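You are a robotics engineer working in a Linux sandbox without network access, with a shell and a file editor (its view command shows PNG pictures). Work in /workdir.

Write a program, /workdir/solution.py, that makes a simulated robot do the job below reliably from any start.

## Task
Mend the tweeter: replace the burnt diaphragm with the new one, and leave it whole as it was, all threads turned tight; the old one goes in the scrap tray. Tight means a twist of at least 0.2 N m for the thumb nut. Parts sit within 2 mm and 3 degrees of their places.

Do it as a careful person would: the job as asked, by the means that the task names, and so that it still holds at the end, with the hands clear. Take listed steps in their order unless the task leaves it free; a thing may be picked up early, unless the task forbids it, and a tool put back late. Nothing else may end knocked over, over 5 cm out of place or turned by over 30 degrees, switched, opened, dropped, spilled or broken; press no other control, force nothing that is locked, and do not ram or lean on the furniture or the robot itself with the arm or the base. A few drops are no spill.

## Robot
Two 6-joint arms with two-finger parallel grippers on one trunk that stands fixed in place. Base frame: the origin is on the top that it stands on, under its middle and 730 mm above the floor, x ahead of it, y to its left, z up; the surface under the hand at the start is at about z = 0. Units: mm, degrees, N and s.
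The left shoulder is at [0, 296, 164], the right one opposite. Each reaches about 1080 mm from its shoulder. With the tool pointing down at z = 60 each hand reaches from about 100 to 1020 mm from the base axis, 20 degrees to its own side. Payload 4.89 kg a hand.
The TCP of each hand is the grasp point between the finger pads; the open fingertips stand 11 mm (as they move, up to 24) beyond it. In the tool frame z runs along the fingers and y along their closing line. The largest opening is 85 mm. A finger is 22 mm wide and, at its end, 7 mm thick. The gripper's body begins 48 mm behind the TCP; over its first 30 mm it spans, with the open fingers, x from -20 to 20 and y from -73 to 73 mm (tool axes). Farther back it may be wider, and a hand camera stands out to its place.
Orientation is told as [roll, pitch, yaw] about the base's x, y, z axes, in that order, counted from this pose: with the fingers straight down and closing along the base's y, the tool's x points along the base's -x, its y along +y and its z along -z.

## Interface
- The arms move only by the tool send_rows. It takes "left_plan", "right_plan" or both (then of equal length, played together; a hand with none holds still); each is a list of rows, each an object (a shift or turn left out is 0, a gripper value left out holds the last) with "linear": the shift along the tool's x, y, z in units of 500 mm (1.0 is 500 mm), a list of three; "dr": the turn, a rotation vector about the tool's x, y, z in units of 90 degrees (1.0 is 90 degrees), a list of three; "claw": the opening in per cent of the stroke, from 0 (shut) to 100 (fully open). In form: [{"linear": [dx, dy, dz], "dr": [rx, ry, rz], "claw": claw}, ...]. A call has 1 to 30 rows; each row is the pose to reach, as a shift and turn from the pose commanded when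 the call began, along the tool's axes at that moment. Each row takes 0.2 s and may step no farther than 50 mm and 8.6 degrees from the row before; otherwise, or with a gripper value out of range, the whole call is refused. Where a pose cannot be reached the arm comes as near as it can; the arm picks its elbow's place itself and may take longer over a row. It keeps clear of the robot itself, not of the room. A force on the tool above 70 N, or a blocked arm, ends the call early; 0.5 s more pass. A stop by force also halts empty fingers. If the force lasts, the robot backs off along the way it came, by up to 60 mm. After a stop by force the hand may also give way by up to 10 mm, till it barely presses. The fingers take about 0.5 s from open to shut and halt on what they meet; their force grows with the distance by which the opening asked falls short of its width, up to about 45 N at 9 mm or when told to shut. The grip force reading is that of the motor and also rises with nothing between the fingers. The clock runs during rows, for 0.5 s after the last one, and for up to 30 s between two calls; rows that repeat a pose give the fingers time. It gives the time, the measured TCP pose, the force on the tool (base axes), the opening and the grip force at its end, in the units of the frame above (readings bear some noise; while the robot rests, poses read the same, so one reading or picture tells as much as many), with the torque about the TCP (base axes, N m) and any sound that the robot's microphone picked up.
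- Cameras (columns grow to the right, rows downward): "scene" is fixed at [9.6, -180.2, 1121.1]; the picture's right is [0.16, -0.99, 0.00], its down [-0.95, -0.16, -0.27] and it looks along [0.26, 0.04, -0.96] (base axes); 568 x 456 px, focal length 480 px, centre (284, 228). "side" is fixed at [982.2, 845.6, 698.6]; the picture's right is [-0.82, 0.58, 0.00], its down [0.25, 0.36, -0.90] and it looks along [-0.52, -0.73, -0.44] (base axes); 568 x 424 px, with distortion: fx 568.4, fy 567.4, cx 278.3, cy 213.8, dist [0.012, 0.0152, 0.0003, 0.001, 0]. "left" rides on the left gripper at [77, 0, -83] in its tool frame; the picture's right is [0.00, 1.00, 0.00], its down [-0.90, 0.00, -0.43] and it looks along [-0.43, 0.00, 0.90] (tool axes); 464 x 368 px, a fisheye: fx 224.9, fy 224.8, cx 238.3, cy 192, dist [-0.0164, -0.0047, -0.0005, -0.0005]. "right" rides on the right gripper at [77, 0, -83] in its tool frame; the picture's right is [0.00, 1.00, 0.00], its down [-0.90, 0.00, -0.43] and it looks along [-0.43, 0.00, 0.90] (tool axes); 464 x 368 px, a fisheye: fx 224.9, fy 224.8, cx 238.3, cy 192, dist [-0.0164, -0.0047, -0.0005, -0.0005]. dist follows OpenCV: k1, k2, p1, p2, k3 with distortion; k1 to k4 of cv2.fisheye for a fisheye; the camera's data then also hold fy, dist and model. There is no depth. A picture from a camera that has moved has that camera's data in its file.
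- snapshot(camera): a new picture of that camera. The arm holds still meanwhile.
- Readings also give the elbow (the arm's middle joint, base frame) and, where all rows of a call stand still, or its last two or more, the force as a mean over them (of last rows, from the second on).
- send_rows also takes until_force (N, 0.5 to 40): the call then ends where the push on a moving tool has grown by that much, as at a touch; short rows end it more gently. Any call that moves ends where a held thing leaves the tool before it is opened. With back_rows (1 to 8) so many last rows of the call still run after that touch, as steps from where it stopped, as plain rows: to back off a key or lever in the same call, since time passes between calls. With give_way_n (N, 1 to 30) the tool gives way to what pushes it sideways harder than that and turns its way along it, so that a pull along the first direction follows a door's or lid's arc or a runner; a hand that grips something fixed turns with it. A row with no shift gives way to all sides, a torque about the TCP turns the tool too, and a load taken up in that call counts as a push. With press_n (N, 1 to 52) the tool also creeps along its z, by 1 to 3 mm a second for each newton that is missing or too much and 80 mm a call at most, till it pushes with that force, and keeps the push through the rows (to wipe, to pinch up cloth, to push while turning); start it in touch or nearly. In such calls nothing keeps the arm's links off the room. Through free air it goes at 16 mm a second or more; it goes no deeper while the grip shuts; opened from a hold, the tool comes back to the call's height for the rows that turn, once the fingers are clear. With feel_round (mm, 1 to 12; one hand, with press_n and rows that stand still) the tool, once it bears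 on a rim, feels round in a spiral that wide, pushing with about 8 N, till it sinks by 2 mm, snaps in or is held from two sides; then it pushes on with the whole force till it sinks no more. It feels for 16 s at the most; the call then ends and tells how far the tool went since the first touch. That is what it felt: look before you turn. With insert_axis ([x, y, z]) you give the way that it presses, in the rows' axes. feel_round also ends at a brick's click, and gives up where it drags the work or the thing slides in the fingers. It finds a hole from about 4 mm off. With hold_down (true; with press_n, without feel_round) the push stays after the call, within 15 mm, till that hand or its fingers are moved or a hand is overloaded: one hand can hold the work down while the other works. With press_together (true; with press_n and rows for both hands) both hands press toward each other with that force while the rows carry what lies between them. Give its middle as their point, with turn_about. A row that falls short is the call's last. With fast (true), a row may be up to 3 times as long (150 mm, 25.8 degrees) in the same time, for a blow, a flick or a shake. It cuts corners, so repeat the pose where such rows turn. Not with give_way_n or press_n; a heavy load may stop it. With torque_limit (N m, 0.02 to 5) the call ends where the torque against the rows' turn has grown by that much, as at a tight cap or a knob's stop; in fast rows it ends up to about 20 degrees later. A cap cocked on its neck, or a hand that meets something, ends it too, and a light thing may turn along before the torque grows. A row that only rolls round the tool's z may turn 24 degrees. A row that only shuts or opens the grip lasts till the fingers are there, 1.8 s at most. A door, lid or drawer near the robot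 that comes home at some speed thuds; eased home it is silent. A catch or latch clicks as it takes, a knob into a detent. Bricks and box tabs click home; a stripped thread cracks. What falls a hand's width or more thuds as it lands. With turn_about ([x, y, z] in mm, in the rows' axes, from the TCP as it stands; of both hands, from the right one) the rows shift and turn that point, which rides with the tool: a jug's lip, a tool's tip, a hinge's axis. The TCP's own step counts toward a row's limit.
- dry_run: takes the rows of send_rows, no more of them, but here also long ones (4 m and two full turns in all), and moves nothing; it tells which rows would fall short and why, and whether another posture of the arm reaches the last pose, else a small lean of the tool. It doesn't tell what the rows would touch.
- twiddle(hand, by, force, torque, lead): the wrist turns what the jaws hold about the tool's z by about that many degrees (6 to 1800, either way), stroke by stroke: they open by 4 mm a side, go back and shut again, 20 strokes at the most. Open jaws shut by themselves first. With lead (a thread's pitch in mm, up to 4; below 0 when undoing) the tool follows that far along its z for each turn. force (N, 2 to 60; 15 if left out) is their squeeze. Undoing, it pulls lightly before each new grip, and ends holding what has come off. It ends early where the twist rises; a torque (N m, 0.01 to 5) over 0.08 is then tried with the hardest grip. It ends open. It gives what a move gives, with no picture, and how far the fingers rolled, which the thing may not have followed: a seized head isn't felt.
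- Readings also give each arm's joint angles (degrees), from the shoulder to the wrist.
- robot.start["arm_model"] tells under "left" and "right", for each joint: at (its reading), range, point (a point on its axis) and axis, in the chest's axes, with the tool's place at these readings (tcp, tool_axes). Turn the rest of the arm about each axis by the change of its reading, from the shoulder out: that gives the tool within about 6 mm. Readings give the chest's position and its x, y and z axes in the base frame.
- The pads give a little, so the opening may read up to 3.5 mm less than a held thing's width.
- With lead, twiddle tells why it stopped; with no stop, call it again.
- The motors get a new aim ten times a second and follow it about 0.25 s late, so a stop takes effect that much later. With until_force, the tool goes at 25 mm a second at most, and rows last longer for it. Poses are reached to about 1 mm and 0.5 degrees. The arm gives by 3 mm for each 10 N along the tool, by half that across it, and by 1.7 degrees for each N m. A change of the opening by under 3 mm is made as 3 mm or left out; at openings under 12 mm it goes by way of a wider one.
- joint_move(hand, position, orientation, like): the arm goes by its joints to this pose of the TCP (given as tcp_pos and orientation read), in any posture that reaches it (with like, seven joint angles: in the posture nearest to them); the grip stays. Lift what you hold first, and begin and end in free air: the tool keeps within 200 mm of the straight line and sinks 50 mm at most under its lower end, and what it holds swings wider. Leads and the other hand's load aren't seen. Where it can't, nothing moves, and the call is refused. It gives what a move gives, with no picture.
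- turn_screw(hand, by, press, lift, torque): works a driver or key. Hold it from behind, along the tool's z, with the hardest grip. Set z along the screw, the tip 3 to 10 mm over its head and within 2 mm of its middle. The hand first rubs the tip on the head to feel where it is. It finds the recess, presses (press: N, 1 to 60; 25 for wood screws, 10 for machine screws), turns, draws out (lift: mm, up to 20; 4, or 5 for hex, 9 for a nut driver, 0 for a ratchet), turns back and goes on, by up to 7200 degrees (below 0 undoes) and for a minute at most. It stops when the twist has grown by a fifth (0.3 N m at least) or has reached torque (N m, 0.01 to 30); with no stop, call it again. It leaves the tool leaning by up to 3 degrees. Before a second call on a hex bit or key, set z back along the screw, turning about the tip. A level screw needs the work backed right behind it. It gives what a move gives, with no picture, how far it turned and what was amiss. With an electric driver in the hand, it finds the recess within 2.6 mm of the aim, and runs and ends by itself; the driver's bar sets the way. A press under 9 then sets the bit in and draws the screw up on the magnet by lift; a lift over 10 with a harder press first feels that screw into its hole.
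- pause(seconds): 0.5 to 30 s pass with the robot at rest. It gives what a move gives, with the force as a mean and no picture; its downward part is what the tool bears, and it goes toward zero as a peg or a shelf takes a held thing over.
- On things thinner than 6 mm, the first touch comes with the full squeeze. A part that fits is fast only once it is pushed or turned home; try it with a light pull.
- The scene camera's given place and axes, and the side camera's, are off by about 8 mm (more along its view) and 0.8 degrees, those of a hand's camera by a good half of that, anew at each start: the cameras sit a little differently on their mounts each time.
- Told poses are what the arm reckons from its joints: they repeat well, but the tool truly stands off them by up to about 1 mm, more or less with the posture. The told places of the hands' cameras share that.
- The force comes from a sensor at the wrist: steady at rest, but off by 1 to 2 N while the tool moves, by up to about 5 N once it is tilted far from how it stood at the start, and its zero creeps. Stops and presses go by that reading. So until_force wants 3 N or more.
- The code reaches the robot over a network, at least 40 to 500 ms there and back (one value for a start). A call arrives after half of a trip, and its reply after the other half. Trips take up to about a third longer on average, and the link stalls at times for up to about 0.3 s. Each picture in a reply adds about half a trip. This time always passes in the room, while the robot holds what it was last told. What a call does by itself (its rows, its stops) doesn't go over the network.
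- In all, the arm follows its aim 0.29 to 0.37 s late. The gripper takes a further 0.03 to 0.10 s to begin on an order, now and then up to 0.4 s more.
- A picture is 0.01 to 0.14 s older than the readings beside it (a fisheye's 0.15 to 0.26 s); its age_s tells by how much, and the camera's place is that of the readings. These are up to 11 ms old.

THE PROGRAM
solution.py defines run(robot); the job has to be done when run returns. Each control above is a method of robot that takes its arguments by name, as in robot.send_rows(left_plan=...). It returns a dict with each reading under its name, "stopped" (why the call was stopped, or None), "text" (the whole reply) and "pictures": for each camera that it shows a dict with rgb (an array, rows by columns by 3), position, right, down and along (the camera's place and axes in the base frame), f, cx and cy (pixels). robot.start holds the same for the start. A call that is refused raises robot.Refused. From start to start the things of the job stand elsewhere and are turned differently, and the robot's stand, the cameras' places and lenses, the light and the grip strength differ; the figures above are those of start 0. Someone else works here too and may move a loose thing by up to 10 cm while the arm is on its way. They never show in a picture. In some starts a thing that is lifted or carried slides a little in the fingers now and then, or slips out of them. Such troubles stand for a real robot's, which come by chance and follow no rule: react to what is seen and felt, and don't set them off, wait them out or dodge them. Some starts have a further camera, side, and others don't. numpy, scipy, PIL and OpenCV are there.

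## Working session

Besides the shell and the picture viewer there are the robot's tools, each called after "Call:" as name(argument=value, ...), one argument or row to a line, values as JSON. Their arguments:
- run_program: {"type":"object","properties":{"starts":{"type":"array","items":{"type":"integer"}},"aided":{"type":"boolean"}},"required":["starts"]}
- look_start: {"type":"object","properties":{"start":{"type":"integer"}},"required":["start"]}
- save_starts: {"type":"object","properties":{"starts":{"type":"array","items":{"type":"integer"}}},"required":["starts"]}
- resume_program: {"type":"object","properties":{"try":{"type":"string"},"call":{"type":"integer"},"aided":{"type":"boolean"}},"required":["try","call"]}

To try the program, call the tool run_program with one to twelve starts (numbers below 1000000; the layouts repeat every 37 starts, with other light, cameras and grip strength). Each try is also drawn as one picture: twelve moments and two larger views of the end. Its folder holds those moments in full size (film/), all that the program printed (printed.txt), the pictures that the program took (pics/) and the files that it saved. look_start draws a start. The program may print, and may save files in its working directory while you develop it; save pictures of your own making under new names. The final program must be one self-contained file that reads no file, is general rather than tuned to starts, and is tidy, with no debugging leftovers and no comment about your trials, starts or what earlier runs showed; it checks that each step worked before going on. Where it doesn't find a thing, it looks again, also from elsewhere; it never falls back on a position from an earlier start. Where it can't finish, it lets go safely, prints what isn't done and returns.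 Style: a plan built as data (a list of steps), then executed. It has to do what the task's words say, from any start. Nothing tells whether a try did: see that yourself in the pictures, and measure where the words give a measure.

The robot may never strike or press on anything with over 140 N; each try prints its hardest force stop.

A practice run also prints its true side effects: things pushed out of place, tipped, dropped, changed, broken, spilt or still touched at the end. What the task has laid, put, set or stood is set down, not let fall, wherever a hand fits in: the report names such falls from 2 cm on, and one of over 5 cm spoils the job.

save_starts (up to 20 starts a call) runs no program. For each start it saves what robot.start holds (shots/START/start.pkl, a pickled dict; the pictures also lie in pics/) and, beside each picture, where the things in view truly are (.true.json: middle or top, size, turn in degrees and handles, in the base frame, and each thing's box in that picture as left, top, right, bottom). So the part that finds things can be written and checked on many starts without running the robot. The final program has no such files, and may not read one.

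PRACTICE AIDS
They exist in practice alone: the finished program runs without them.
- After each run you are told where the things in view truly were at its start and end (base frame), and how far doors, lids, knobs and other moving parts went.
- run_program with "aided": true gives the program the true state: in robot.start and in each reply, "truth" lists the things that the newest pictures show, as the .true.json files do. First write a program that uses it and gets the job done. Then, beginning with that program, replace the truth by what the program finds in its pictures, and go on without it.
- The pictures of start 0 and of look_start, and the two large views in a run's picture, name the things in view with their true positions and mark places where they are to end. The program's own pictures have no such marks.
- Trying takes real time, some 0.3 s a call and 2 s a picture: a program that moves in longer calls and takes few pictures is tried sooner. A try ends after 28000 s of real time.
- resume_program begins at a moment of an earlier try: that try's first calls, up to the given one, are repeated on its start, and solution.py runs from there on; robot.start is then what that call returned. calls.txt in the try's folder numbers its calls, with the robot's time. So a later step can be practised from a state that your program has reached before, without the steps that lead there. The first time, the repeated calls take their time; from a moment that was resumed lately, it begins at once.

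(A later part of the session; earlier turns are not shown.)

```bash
             ((-65, 42), (0, 42), (-200, -78)),
             ((42, 98), (0, 18), (-115, -72)),  # the camera
             ((-70, 70), (0, 70), (-330, -200))]  # the wrist
    half = np.concatenate([list(product(*(np.linspace(*side, 7) for side in box))) for box in boxes])
    return np.r_[half, half * [1, -1, 1]]


class Hand:
''')
sub('''        self.twist = told("wrist_torque")[2]
        self.push = told("mean force" if f"{self.side}_mean force" in reply else "ft_force")[2]
''','''        self.gripping = told("finger_force") > 5
        self.twist = told("wrist_torque")[2]
        self.push = told("mean force" if f"{self.side}_mean force" in reply else "ft_force")[2]
''')
sub('''        """Go to a pose at or above the travel height."""
        if self.aim[2] < TRAVEL_HEIGHT - 25:
            self.rise(TRAVEL_HEIGHT)
        self.move(goal)
''','''        """Take the empty hand to a pose at or above the travel height."""
        if self.aim[2] < TRAVEL_HEIGHT - 25:
            self.rise(TRAVEL_HEIGHT)
        self.move(goal)
''')
sub('''        """Go straight down to z, or till it touches; returns whether it touched."""
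        return bool(self.follow(self.line(self.altered(z), step), until_force=force))
''','''        """Go straight down, or up, to z or till a force stops it; returns whether one did."""
        return bool(self.follow(self.line(self.altered(z), step), until_force=force))
''')
s=s.replace('def lower(','def feel(').replace('hand.lower(','hand.feel(')

i=s.index('@dataclass(eq=False)\nclass Part(Thing)')
s=s[:i]+open('/dev/stdin').read() if False else s[:i]
open('/tmp/head.py','w').write(s)
E
cat > /tmp/tail.py <<'E'
@dataclass(eq=False)
class Part(Thing):
    """A part of the tweeter. Heights are those of its underside."""

    shapes: tuple = ()  # the upright one first
    seat: float = 0.0  # its height when in place
    entry: float = 0.0  # its height where it meets the tweeter if it misses its seat
    tall: float = 0.0
    radius: float = 0.0
    width: float = 0.0  # where the fingers take it
    hold: float = 0.0  # of the TCP over its underside
    askew: float = 180.0  # how far the fingers may point away from its axis
    room: float = 0.0  # radius of the free bench that it and the fingers need
    stud: int = None  # which stud, for a nut
    fitted: bool = True
    astray: bool = False  # neither fitted nor known to stand upright


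NUT = Part("nut", NUT_HEAD, shapes=NUT_SHAPES, seat=79, entry=89, tall=34, radius=13, width=26, hold=44, room=45)
COVER = Part("cover", BULLSEYE, shapes=COVER_SHAPES, seat=48, entry=64, tall=49, radius=60, width=46, hold=57,
             askew=16, room=72)
RING = Part("ring", YELLOW_RING, shapes=RING_SHAPES, seat=60, entry=63.5, tall=14, radius=29, width=58, hold=22,
            room=62)
DIAPHRAGM = Part("new diaphragm", BLUE_FLANGE, shapes=NEW_SHAPES, seat=48, entry=51, tall=23, radius=29, width=58,
                 hold=25, room=62)

# What shows the direction of the studs or holes: the heights of round edges, and radii within and without.
NUT_MARKS = ((113,), (11.4, 13))
STUD_MARKS = ((55, 65, 75, 85), (2, 5))
STUD_TIP_MARKS = ((79, 82), (2.5, 5))
HOLE_MARKS = ((31,), (2.5, 5))

# Poses of the TCP from which the cover's bullseye calibrates the camera: offset, height, yaw.
CALIBRATION_POSES = [((77, 0), 250, 0), ((50, 70), 180, 0), ((77, -50), 180, 0), ((77, 0), 150, 0),
                     ((0, 0), 150, -30), ((0, 0), 150, -110), ((0, 0), 150, 50), ((0, 0), 150, 120),
                     ((0, 0), 250, 60)]

# Offsets of the camera for seeing how a part lies, and the matches that may be and that surely are the part.
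VIEW_OFFSETS = [(0, 0), (20, 80), (-70, 0), (20, -80)]
LIKELY_MATCH, SURE_MATCH = 0.5, 0.6


class Job:
    """What is known of the bench, and the steps of the repair."""

    def __init__(self, robot):
        self.robot = robot
        self.hand = Hand(robot, "right")
        self.mount, self.gains = np.zeros(6), np.ones(3)
        self.beside = np.array([CAMERA_ARM, 0.0])  # from the camera to the TCP at yaw 0
        self.bench = grid(BENCH_MIDDLE, BENCH_REACH, 4)
        self.free = np.zeros(self.bench.shape[:2], bool)

        self.nuts = [replace(NUT, name=f"nut {stud + 1}", stud=stud) for stud in range(3)]
        self.cover, self.ring = replace(COVER), replace(RING)
        self.burnt = replace(DIAPHRAGM, name="burnt diaphragm", look=BURNT_DISC, shapes=BURNT_SHAPES)
        self.new = replace(DIAPHRAGM, base=TRAY_FLOOR, fitted=False)
        self.parts = {part.name: part for part in (*self.nuts, self.cover, self.ring, self.burnt, self.new)}
        for part in self.parts.values():
            if part.fitted:
                part.base = part.seat
        self.tweeter = Thing("tweeter", BARE_PLATE)
        self.tray = Thing("scrap tray", RedTray)

        self.studs = None  # direction of the first stud
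        self.holes = None  # direction of the held cover's holes, from the hand's yaw
        self.lead = np.zeros(2)  # by how much seats have been felt to lie beside where they were seen
        self.missed = []  # yaws at which a strayed part couldn't be gripped
        self.held = None
        self.underside, self.upward = np.zeros(3), -UP  # of the held part, in tool axes

    # Finding things

    def snapshot(self):
        picture = self.robot.snapshot(camera="right")["pictures"]["right"]
        return View(picture, self.mount, self.gains)

    def above(self, xy, z):
        """The pose that has the camera straight above a place."""
        tcp = xy + self.beside
        return pose(tcp, max(z, least_height(tcp[0]) + FINGERTIP), 0)

    def look_at(self, xy, z=TRAVEL_HEIGHT):
        self.hand.travel(self.above(xy, z))
        return self.snapshot()

    def candidates(self, thing):
        """Places where a thing seems to be, from one high vantage point after another."""
        for point in VANTAGE_POINTS:
            view = self.look_at(np.array(point), SURVEY_HEIGHT)
            yield thing.look.find(view, BENCH_MIDDLE, BENCH_REACH, thing.base)

    def locate(self, thing):
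        """Measure a thing from straight above, searching the bench if need be; returns that view."""
        for guess in chain([thing.xy], self.candidates(thing)):
            for _ in range(3):
                if guess is None:
                    break
                view = self.look_at(guess)
                found = thing.look.find(view, guess, 50, thing.base)
                if found is not None and distance(found, guess) < 6:
                    thing.xy = found
                    return view
                guess = found
        raise Trouble(f"the {thing.name} can't be found")

    def confirm(self, part, view, within):
        """Measure a part that should stand where it was left."""
        found = part.look.find(view, part.xy, within + 5, part.base)
        if found is None or distance(found, part.xy) > within:
            part.fitted, part.astray = False, True
            raise Trouble(f"the {part.name} isn't where it should be")
        part.xy = found

    def locate_tweeter(self):
        """Measure where the tweeter stands and how its studs are turned; returns the view."""
        top = self.cover if self.cover.fitted else self.tweeter
        top.xy = self.tweeter.xy
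        view = self.locate(top)
        self.tweeter.xy = top.xy
        nuts_on = sum(nut.fitted for nut in self.nuts)
        if nuts_on:
            marks, doubt = NUT_MARKS, 0 if nuts_on == 3 else 1
        else:
            marks, doubt = (STUD_TIP_MARKS, 1) if self.cover.fitted else (STUD_MARKS, 0)
        turned = wrap(threefold([view], top.xy, *marks) - self.studs, 120)
        if abs(turned) > doubt:
            self.studs += turned
        for part in self.parts.values():
            if part.fitted:
                part.xy = self.seat_of(part)
        return view

    def seat_of(self, part):
        if part in self.nuts:
            return self.tweeter.xy + STUD_CIRCLE * heading(self.studs + 120 * part.stud)
        return self.tweeter.xy

    def obstacles(self, part):
        """What is known to stand about, but for one part, as upright discs: x, y, radius and top."""
        discs = [(0, 0, MAST_RADIUS, 1000), (*self.tweeter.xy, MAGNET_RADIUS, MAGNET_TOP)]
        discs += [(*self.seat_of(nut), STUD_RADIUS, STUD_TOP) for nut in self.nuts]
        for other in self.parts.values():
            if other is not part and not other.astray:
                discs += [(*other.xy, radius, other.base + other.tall / 2 + top)
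                          for radius, bottom, top, _ in other.shapes[0].drums if top > bottom]
        return np.array(discs)

    def views_round(self, xy, z):
        places = xy + np.array(VIEW_OFFSETS)
        reachable = self.hand.reachable([self.above(place, z) for place in places])
        return [self.look_at(place, z) for place, free in zip(places, reachable) if free]

    def search(self, part):
        """How a strayed part lies: looked for round where it was last, then all over the bench."""
        obstacles = self.obstacles(part)
        if part in self.nuts:  # which mustn't be mistaken for one another
            others = [(*nut.xy, 16, nut.base + 90) for nut in self.nuts if not nut.astray]
            obstacles = np.vstack([obstacles, *others])

        def best_lie(views, guesses):
            lies = [shape.fit(views, guess, obstacles) for guess in guesses for shape in part.shapes]
            return max(lies, key=lambda lie: lie.match)

        lies = []
        for around in np.array([part.xy, *VANTAGE_POINTS]):
            self.hand.rise(250)
            views = self.views_round(around, 250)
            if len(views) > 1:
                guess = best_lie(views, part.shapes[0].guesses(views, around, obstacles)).middle
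                lies.append(best_lie(self.views_round(guess[:2], max(TRAVEL_HEIGHT, guess[2] + 110)), [guess]))
                if lies[-1].match > SURE_MATCH:
                    break
        lies = [lie for lie in lies if lie.match > LIKELY_MATCH]
        if not lies:
            raise Trouble(f"the {part.name} can't be found")
        return max(lies, key=lambda lie: lie.match)

    def free_spot(self, part):
        """The nearest spot of the bench with room for a part and for the hand."""
        free = self.free.copy()
        for other in self.parts.values():
            if other is not part and not other.fitted:
                free &= distance(self.bench, other.xy) > other.radius
        free[[0, -1]] = free[:, [0, -1]] = False
        room = 4 * cv2.distanceTransform(np.uint8(free), cv2.DIST_L2, 5)
        camera = self.bench - self.beside
        spots = self.bench[(room > part.room)
                           & (distance(self.bench, self.tweeter.xy) > MAGNET_RADIUS + BODY_RADIUS)
                           & (distance(camera, self.tweeter.xy) > MAGNET_RADIUS + CAMERA_RADIUS)
                           & (distance(camera, 0) > 2 * MAST_ROOM)
                           & (distance(self.bench, self.hand.foot) > 280)]
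        if not len(spots):
            raise Trouble(f"there is no room for the {part.name}")
        return spots[(distance(spots, self.tweeter.xy) + distance(spots, part.xy) / 2).argmin()]

    def clear_spot(self, part):
        """A spot for a part that is seen to be free just now."""
        for _ in range(ATTEMPTS):
            spot = self.free_spot(part)
            clear = mat(cv2.blur(self.look_at(spot).colours(self.bench, 0), (2, 2))) > 0.3
            needed = distance(self.bench, spot) < part.radius + 8
            if clear[needed].mean() > 0.97:
                return spot
            self.free &= clear | ~needed
        raise Trouble(f"there is no free spot for the {part.name}")

    # Handling parts

    def holds(self, part):
        return abs(self.hand.width - part.width) < 3.5

    def check_held(self):
        if not self.holds(self.held):
            raise Trouble(f"the {self.held.name} slipped out of the fingers")

    def squeeze(self, part):
        self.hand.grip(part.width - SQUEEZE)
        if not self.holds(part):
            raise Trouble(f"the fingers don't have the {part.name}")

    def loosen_grip(self, part):
        self.hand.grip(part.width + (9 if part in self.nuts else 12))

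    def first_free(self, part, goals, opening):
        """The first pose that the arm reaches with the hand clear of all but the part."""
        obstacles, body = self.obstacles(part), hand_points(part.width, opening)
        for goal in goals:
            points = goal[:3] + body @ tool_axes(goal).T
            ground = np.maximum(floor(obstacles, points[:, :2], margin=2.5), least_height(points[:, 0]))
            if (points[:, 2] > ground + 1).all() and all(self.hand.reachable([goal + np.r_[120 * UP, 0, 0, 0], goal])):
                return goal
        raise Trouble(f"the hand has no room for the {part.name}")

    def reach_for(self, part, yaw):
        """Put the open fingers round an upright part."""
        hand = self.hand
        hand.grip(part.width + 13)
        hand.travel(pose(part.xy, TRAVEL_HEIGHT, yaw))
        over = pose(part.xy, part.base + part.tall + FINGERTIP + 6, yaw)
        hand.move(over)
        hand.settle(over, within=0.5)
        if not (part.fitted and part in self.nuts):  # which don't stand out against the cover
            if replace(part.look, least=0.4).find(self.snapshot(), part.xy, 3, part.base) is None:
                raise Trouble(f"the {part.name} has moved")
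        if hand.feel(part.base + part.hold, 3, 5):
            raise Trouble(f"a finger met something at the {part.name}")

    def close_on(self, part, underside, axis=UP):
        """Grip a part, and note how it sits in the hand."""
        self.squeeze(part)
        self.held = part
        self.underside, self.upward = self.hand.point_at(underside), tool_axes(self.hand.now).T @ axis
        self.underside[1] = self.upward[1] = 0  # the fingers centre and align it

    def grasp(self, part, yaw):
        self.reach_for(part, yaw)
        self.close_on(part, np.r_[part.xy, part.base])

    def carried_height(self):
        """How high the held part's underside is."""
        return self.hand.place_of(self.underside)[2]

    def carry(self, xy, yaw, lean=0.0):
        """Lift the held part just clear of the tweeter, and take the hand to a place at that height."""
        part, hand = self.held, self.hand
        part.fitted = False
        top = max([STUD_TOP] + [other.seat + other.tall for other in self.parts.values() if other.fitted])
        z = top + 8 + np.linalg.norm(self.underside) + part.radius * part.astray
        hand.rise(min(hand.aim[2] + 18, z), step=4)
        hand.rise(z, step=15)
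        hand.move(pose(xy, max(z, hand.aim[2]), yaw, lean), step=15)
        self.check_held()

    def release(self, part, base):
        self.hand.ease()
        part.xy, part.base = self.hand.place_of(self.underside)[:2], base
        self.loosen_grip(part)
        self.held = None
        self.hand.rise(self.hand.z + 25, step=8)

    def set_down(self, xy, base):
        """Put the held part down, as nearly upright as the hand can lean."""
        part, hand = self.held, self.hand
        skew = np.degrees(np.arctan2(self.upward[0], -self.upward[2]))
        lean = np.clip(skew, *LEANS) if part.astray else 0

        def resting(yaw):
            axes = tool_axes(pose(xy, 0, yaw, lean))
            middle = axes @ (self.underside + self.upward * part.tall / 2)
            return pose(xy - middle[:2], base - part.shapes[0].lowest(middle, axes @ self.upward), yaw, lean)

        spare = np.r_[5 * UP, 0, 0, 0]  # the fingertips may come down with the part
        goal = self.first_free(part, (resting(yaw) + spare for yaw in YAWS), part.width + 12) - spare
        self.carry(goal[:2], goal[5], lean)
        hand.move(hand.altered(goal[2] + 45), step=15)
        if not hand.feel(goal[2] + 8, 5, 4):
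            hand.feel(goal[2] - 15, 1.2, 3)
        self.check_held()
        if hand.z > goal[2] + 15:
            self.free &= distance(self.bench, xy) > part.radius
            raise Trouble(f"something is in the way of the {part.name}")
        self.release(part, base)
        part.astray = abs(skew - lean) > 10
        if not part.astray:
            self.confirm(part, self.look_at(part.xy), 10)

    def between_studs(self):
        """A yaw at which the fingers pass between the studs."""
        for yaw in sorted(wrap(self.studs, 60) + np.array([-60, 0, 60]), key=abs):
            if all(self.hand.reachable([pose(self.tweeter.xy, z, yaw) for z in (TRAVEL_HEIGHT, 70)])):
                return yaw
        raise Trouble("the hand can't reach into the tweeter")

    def take(self, part):
        """Get a part into the hand, on the tweeter or where it was left."""
        if not part.fitted:
            view = self.look_at(part.xy)
            self.confirm(part, view, 10)
            self.grasp(part, 0)
            if part is self.cover:
                self.holes = threefold([view], part.xy, *HOLE_MARKS) - self.hand.yaw
        elif part in self.nuts:
            self.unscrew(part)
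        else:
            self.locate_tweeter()
            self.grasp(part, self.between_studs())

    def grips(self, part, lie):
        """Poses with the fingers across a part as it lies, the handiest for standing it up first."""
        toward = np.degrees(np.arctan2(lie.axis[1], lie.axis[0]))
        yaws = YAWS if abs(lie.axis[2]) > 0.99 else wrap(toward + np.array([0, 180]), 360)
        spot = lie.middle + lie.axis * (part.hold - PAD - part.tall / 2)
        rated = []
        for yaw, lean, rise in product(yaws, np.arange(LEANS[0], LEANS[1] + 1, 5), (0, 3, 6, 9)):
            skew = wrap(lean - np.degrees(np.arctan2(lie.axis[:2] @ heading(yaw), lie.axis[2])), 360)
            if abs(skew) < part.askew:
                goal = pose(spot[:2], spot[2] + rise, yaw, lean)
                goal[:3] -= PAD * tool_axes(goal)[:, 2]
                left_over = abs(skew - np.clip(skew, *LEANS))
                misses = sum(abs(wrap(yaw - missed, 360)) < 30 for missed in self.missed)
                rated.append((300 * left_over**0.5 + (skew**2 + lean**2 / 2) / 30 + 8 * rise + abs(yaw) / 30
                              + 200 * misses, goal))
        return [goal for _, goal in sorted(rated, key=lambda pair: pair[0])]

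    def retrieve(self, part):
        """Take a strayed part to a free spot, and turn it upright or some way towards it."""
        hand = self.hand
        lie = self.search(part)
        part.xy = lie.middle[:2]
        spot = self.clear_spot(part)
        goal = self.first_free(part, self.grips(part, lie), part.width + 18)
        self.missed.append(goal[5])
        hand.grip(part.width + 18)
        hand.rise(max(TRAVEL_HEIGHT + 20, goal[2] + 60))
        hand.move(np.r_[goal[:2], hand.aim[2], goal[3:]])
        hand.move(hand.altered(goal[2] + 60))
        if hand.feel(goal[2], 3, 5):
            if hand.z > goal[2] + 6:
                raise Trouble(f"a finger met something at the {part.name}")
            hand.rise(hand.z + 2)
        self.close_on(part, lie.middle - lie.axis * part.tall / 2, lie.axis)
        self.missed.clear()
        self.set_down(spot, 0)

    def insert(self, yaw, depth):
        """Lower the held part till it has sunk to the given height, feeling round for the way in."""
        part, hand, hold = self.held, self.hand, self.underside[2]
        xy = self.seat_of(part) + self.lead
        self.carry(xy, yaw)
        hover = part.entry + 8 + hold
        if hand.feel(hover + 3, 5, 4):
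            self.check_held()
            raise Trouble(f"the {part.name} met something on its way in")
        offsets = grid(0, 3, 0.1)
        chance = 1 / (1 + distance(offsets, 0) ** 2) ** 2  # that the way in lies at each offset
        for _ in range(POKES):
            likeliest = offsets.reshape(-1, 2)[gaussian_filter(chance, 3).argmax()]
            hand.settle(pose(xy + likeliest, hover, yaw), self.underside)
            hand.feel(depth - 3 + hold, 1, 3)
            if self.carried_height() < (part.entry + depth) / 2:
                hand.feel(depth - 3 + hold, 0.7, 3)
            self.check_held()
            felt = hand.place_of(self.underside)[:2] - xy
            if abs(self.carried_height() - depth) < 1.4:
                self.lead = self.lead + felt / 3
                return
            if not depth < self.carried_height() < part.entry + 1.8:
                break
            chance *= 1 - 0.9 * np.exp(-(distance(offsets, felt) / 0.6) ** 4)
            hover = part.entry + 3 + hold
            hand.rise(hover, step=3)
        raise Trouble(f"the {part.name} doesn't go in")

    # Turning nuts

    def on_thread(self):
        """Whether the gripped nut resists a light pull."""
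        hand = self.hand
        z = hand.aim[2]
        pulled = hand.feel(z + 5, 0.7, 4)
        if pulled:
            hand.move(hand.altered(z))
        return pulled

    def unscrew(self, nut):
        hand = self.hand
        self.locate_tweeter()
        hand.travel(pose(nut.xy, TRAVEL_HEIGHT, 0))
        first, last = hand.free_yaws(nut.xy, nut.seat + nut.hold)
        self.reach_for(nut, first)
        start, turns = hand.aim[2], 0.0
        while turns < THREAD_TURNS + 4:
            self.squeeze(nut)
            turns += (last - first) / 360
            z = start + THREAD_PITCH * min(turns, THREAD_TURNS + 0.5)
            hand.roll(last, z)
            if turns > THREAD_TURNS and not self.on_thread():
                self.held, self.underside, self.upward = nut, nut.hold * UP, -UP
                return
            self.loosen_grip(nut)
            hand.roll(first, z)
        raise Trouble(f"{nut.name} doesn't come off")

    def screw_on(self, nut):
        hand = self.hand
        self.carry(self.seat_of(nut), 0)
        last, first = hand.free_yaws(self.seat_of(nut), nut.seat + nut.hold)
        self.insert(np.clip(0, min(last + 60, first), first), nut.seat + THREAD_TURNS * THREAD_PITCH)
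        self.held, nut.fitted, nut.base, nut.xy = None, True, nut.seat, self.seat_of(nut)
        start, turns = hand.aim[2], 0.0
        while turns < THREAD_TURNS + 3:
            begun = hand.yaw
            z = start - THREAD_PITCH * min(turns + (begun - last) / 360, THREAD_TURNS)
            snug = hand.roll(last, z, torque_limit=SNUG_TWIST)
            turns += (begun - hand.yaw) / 360
            self.loosen_grip(nut)
            hand.roll(first, hand.aim[2])
            if snug:
                break
            self.squeeze(nut)
        if abs(turns - THREAD_TURNS) > 1.5:
            raise Trouble(f"{nut.name} didn't run down its thread")
        self.twist_tight(nut, last)

    def twist_tight(self, nut, last):
        """With the open fingers round a nut, turn it in small steps till it resists enough."""
        hand = self.hand
        hand.rest()
        slack, most = hand.twist, 0.0
        self.squeeze(nut)
        for _ in range(30):
            hand.roll(hand.aim[5] - 2, hand.aim[2])
            most = max(most, hand.twist - slack)
            if most > AIMED_TWIST or hand.yaw < last + 2:
                break
        self.loosen_grip(nut)
        hand.rise(TRAVEL_HEIGHT, step=15)
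        if most < TIGHT_TWIST:
            raise Trouble(f"{nut.name} isn't tight")

    # The steps

    def swing_left_arm_aside(self):
        left = Hand(self.robot, "left")
        left.rise(SURVEY_HEIGHT + 10)
        out = left.aim[:2] - left.foot
        turn = left.senses[0] * (-110 - left.joints[0])
        begun = np.degrees(np.arctan2(out[1], out[0]))
        left.follow([pose(left.foot + np.interp(share, (0, 1), (np.hypot(*out), 480))
                          * heading(begun + turn * share), left.aim[2], left.aim[5] + turn * share)
                     for share in np.linspace(0, 1, int(abs(turn) / 4) + 2)[1:]])
        if distance(left.now[:2], BENCH_MIDDLE) < 600:
            raise Trouble("the left arm is still in the way")

    def survey(self):
        """Map the free bench, and note where the tweeter, the new diaphragm and the tray are."""
        self.hand.rise(SURVEY_HEIGHT)
        self.gains = np.ones(3)
        self.gains = white_balance(self.look_at(BENCH_MIDDLE, SURVEY_HEIGHT))
        for point in VANTAGE_POINTS[:2]:
            view = self.look_at(np.array(point), SURVEY_HEIGHT)
            self.free |= mat(cv2.blur(view.colours(self.bench, 0), (2, 2))) > 0.5
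            for thing in (self.cover, self.new, self.tray):
                found = thing.look.find(view, BENCH_MIDDLE, BENCH_REACH, thing.base)
                thing.xy = thing.xy if found is None else found
        self.locate(self.cover)

    def calibrate(self):
        """Find how the camera sits on the hand, from many views of the cover's bullseye."""
        cover, z = self.cover, self.cover.seat + BULLSEYE.height
        self.locate(cover)
        views, sightings = [], []
        for offset, height, yaw in CALIBRATION_POSES:
            goal = pose(cover.xy + offset, height, yaw)
            if self.hand.reachable([goal])[0]:
                self.hand.move(goal)
                view = self.snapshot()
                found = BULLSEYE.find(view, cover.xy, 25, cover.seat)
                if found is not None:
                    views.append(view)
                    sightings.append(view.pixel(found, z))
        if len(views) < 5:
            raise Trouble("the cover was seen too seldom")
        self.mount, self.tweeter.xy = fit_mount(views, sightings, cover.xy, z)
        self.studs = threefold(views, self.tweeter.xy, *NUT_MARKS)
        eye = self.locate_tweeter().eye
        self.beside = self.hand.now[:2] - eye[:2]

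    def remove(self, part):
        if part.fitted:
            spot = self.clear_spot(part)
            self.take(part)
            self.set_down(spot, 0)

    def scrap(self, part):
        self.locate(self.tray)
        self.take(part)
        self.set_down(self.tray.xy, TRAY_FLOOR)
        self.locate(self.tray)
        if distance(part.xy, self.tray.xy) > TRAY_SIDE / 2 - part.radius + 5:
            raise Trouble(f"the {part.name} isn't in the tray")

    def refit(self, part):
        self.locate_tweeter()
        yaw = self.between_studs()
        self.take(part)
        if part in self.nuts:
            return self.screw_on(part)
        self.insert(wrap(self.studs - self.holes, 120) if part is self.cover else yaw, part.seat)
        self.release(part, part.seat)
        part.fitted = True
        self.confirm(part, self.locate_tweeter(), 2)

    def check_tight(self, nut):
        self.locate_tweeter()
        self.hand.travel(pose(nut.xy, TRAVEL_HEIGHT, 0))
        last, first = self.hand.free_yaws(nut.xy, nut.seat + nut.hold)
        self.reach_for(nut, np.clip(30, min(last + 60, first), first))
        self.twist_tight(nut, last)

    def withdraw(self):
        self.hand.rise(SURVEY_HEIGHT)
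        self.hand.grip(STROKE)

    # After trouble

    def let_go(self):
        """Put down what is held, and get the hand clear."""
        part, hand = self.held, self.hand
        if part is not None and self.holds(part):
            self.set_down(self.free_spot(part), 0)
        elif part is not None:
            part.xy, part.fitted, part.astray = hand.now[:2], False, True
            self.held = None
        if hand.gripping:
            hand.grip(hand.width + 10)
        hand.rise(TRAVEL_HEIGHT, step=15)

    def tidy_up(self):
        """Empty the hand, and stand every strayed part upright on the bench."""
        self.let_go()
        for part in self.parts.values():
            for _ in range(ATTEMPTS):
                if part.astray:
                    self.retrieve(part)
            if part.astray:
                raise Trouble(f"the {part.name} won't stand up")


NUT_NAMES = ["nut 1", "nut 2", "nut 3"]

# Each step: what it is, the method that does it, and the part that it is done to.
PLAN = [
    ("swing the left arm aside", Job.swing_left_arm_aside, None),
    ("survey the bench", Job.survey, None),
    ("calibrate the camera", Job.calibrate, None),
    ("find the new diaphragm", Job.locate, "new diaphragm"),
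    *[(f"take off {name}", Job.remove, name) for name in NUT_NAMES],
    ("take off the cover", Job.remove, "cover"),
    ("take out the ring", Job.remove, "ring"),
    ("put the burnt diaphragm in the scrap tray", Job.scrap, "burnt diaphragm"),
    ("fit the new diaphragm", Job.refit, "new diaphragm"),
    ("put the ring back", Job.refit, "ring"),
    ("put the cover back", Job.refit, "cover"),
    *[(f"screw on {name}", Job.refit, name) for name in NUT_NAMES],
    *[(f"check that {name} is tight", Job.check_tight, name) for name in NUT_NAMES],
    ("take the hand away", Job.withdraw, None),
]


def attempt(job, action, *parts):
    """Do one action; returns what went wrong, or None."""
    try:
        action(job, *parts)
    except (Trouble, job.robot.Refused) as trouble:
        return trouble
    return None


def run(robot):
    job = Job(robot)
    for index, (_, action, name) in enumerate(PLAN):
        parts = [job.parts[name]] if name else []
        for _ in range(ATTEMPTS):
            trouble = attempt(job, Job.tidy_up) or attempt(job, action, *parts)
            if trouble is None:
                break
        else:
            attempt(job, Job.let_go)
            print(f"Stopped: {trouble}.")
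            print("Not done: " + "; ".join(title for title, _, _ in PLAN[index:]) + ".")
            return
E
cat /tmp/head.py /tmp/tail.py > src/main.py
python3 - <<'E'
s=open('/workdir/src/main.py').read()
s=s.replace("camera down and camera up\n","camera down and camera up\nYAWS = sorted(range(-165, 181, 15), key=abs)  # the handiest first\n")
open('/workdir/src/main.py','w').write(s)
E
cd src && python3 -c "
from main import *
# sign of skew
g=pose((0,0),0,30,20); a=np.r_[np.sin(np.radians(50))*heading(30),np.cos(np.radians(50))]; u=tool_axes(g).T@a
print(u, np.degrees(np.arctan2(u[0],-u[2])), 'expected', 20-50, tool_axes(pose((0,0),0,77,-30))@u)"
cd ..; grep -h -B1 "=====" runs/019_*/log.txt | grep find | awk '{print $5,$6,$8,$10}' | sort | awk '{k=$1" "$2" "$3; if(!(k in a)){a[k]=1; print}}'; grep -h -A2 "settle(\[[^]]*\])" runs/019_*/log.txt runs/020_*/log.txt | grep find | awk '{print $5,$6,$8,$10}' | sort | awk '{k=$1" "$2" "$3; a[k]++; if(a[k]<3) print}'
```

```text
[-5.00000000e-01 -2.02805631e-17 -8.66025404e-01] -30.000000000000004 expected -30 [7.71997290e-17 8.14566884e-17 1.00000000e+00]
blue 20 48 0.82
light 5.6 0 0.89
light 5.6 48 0.85
not_mat 12.5 0 0.94
yellow 22.5 0 0.45
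yellow 22.5 60 0.67
blue 20 0 0.84
blue 20 4.0 0.00
blue 20 4.0 0.79
dark 29 48 0.75
dark 29 48 0.78
light 5.6 0 0.71
light 5.6 0 0.73
light 5.6 48 0.68
light 5.6 48 0.70
not_mat 12.5 0 0.92
not_mat 12.5 0 0.93
yellow 22.5 0 0.74
yellow 22.5 0 0.76
yellow 22.5 60 0.71
yellow 22.5 60 0.73
```

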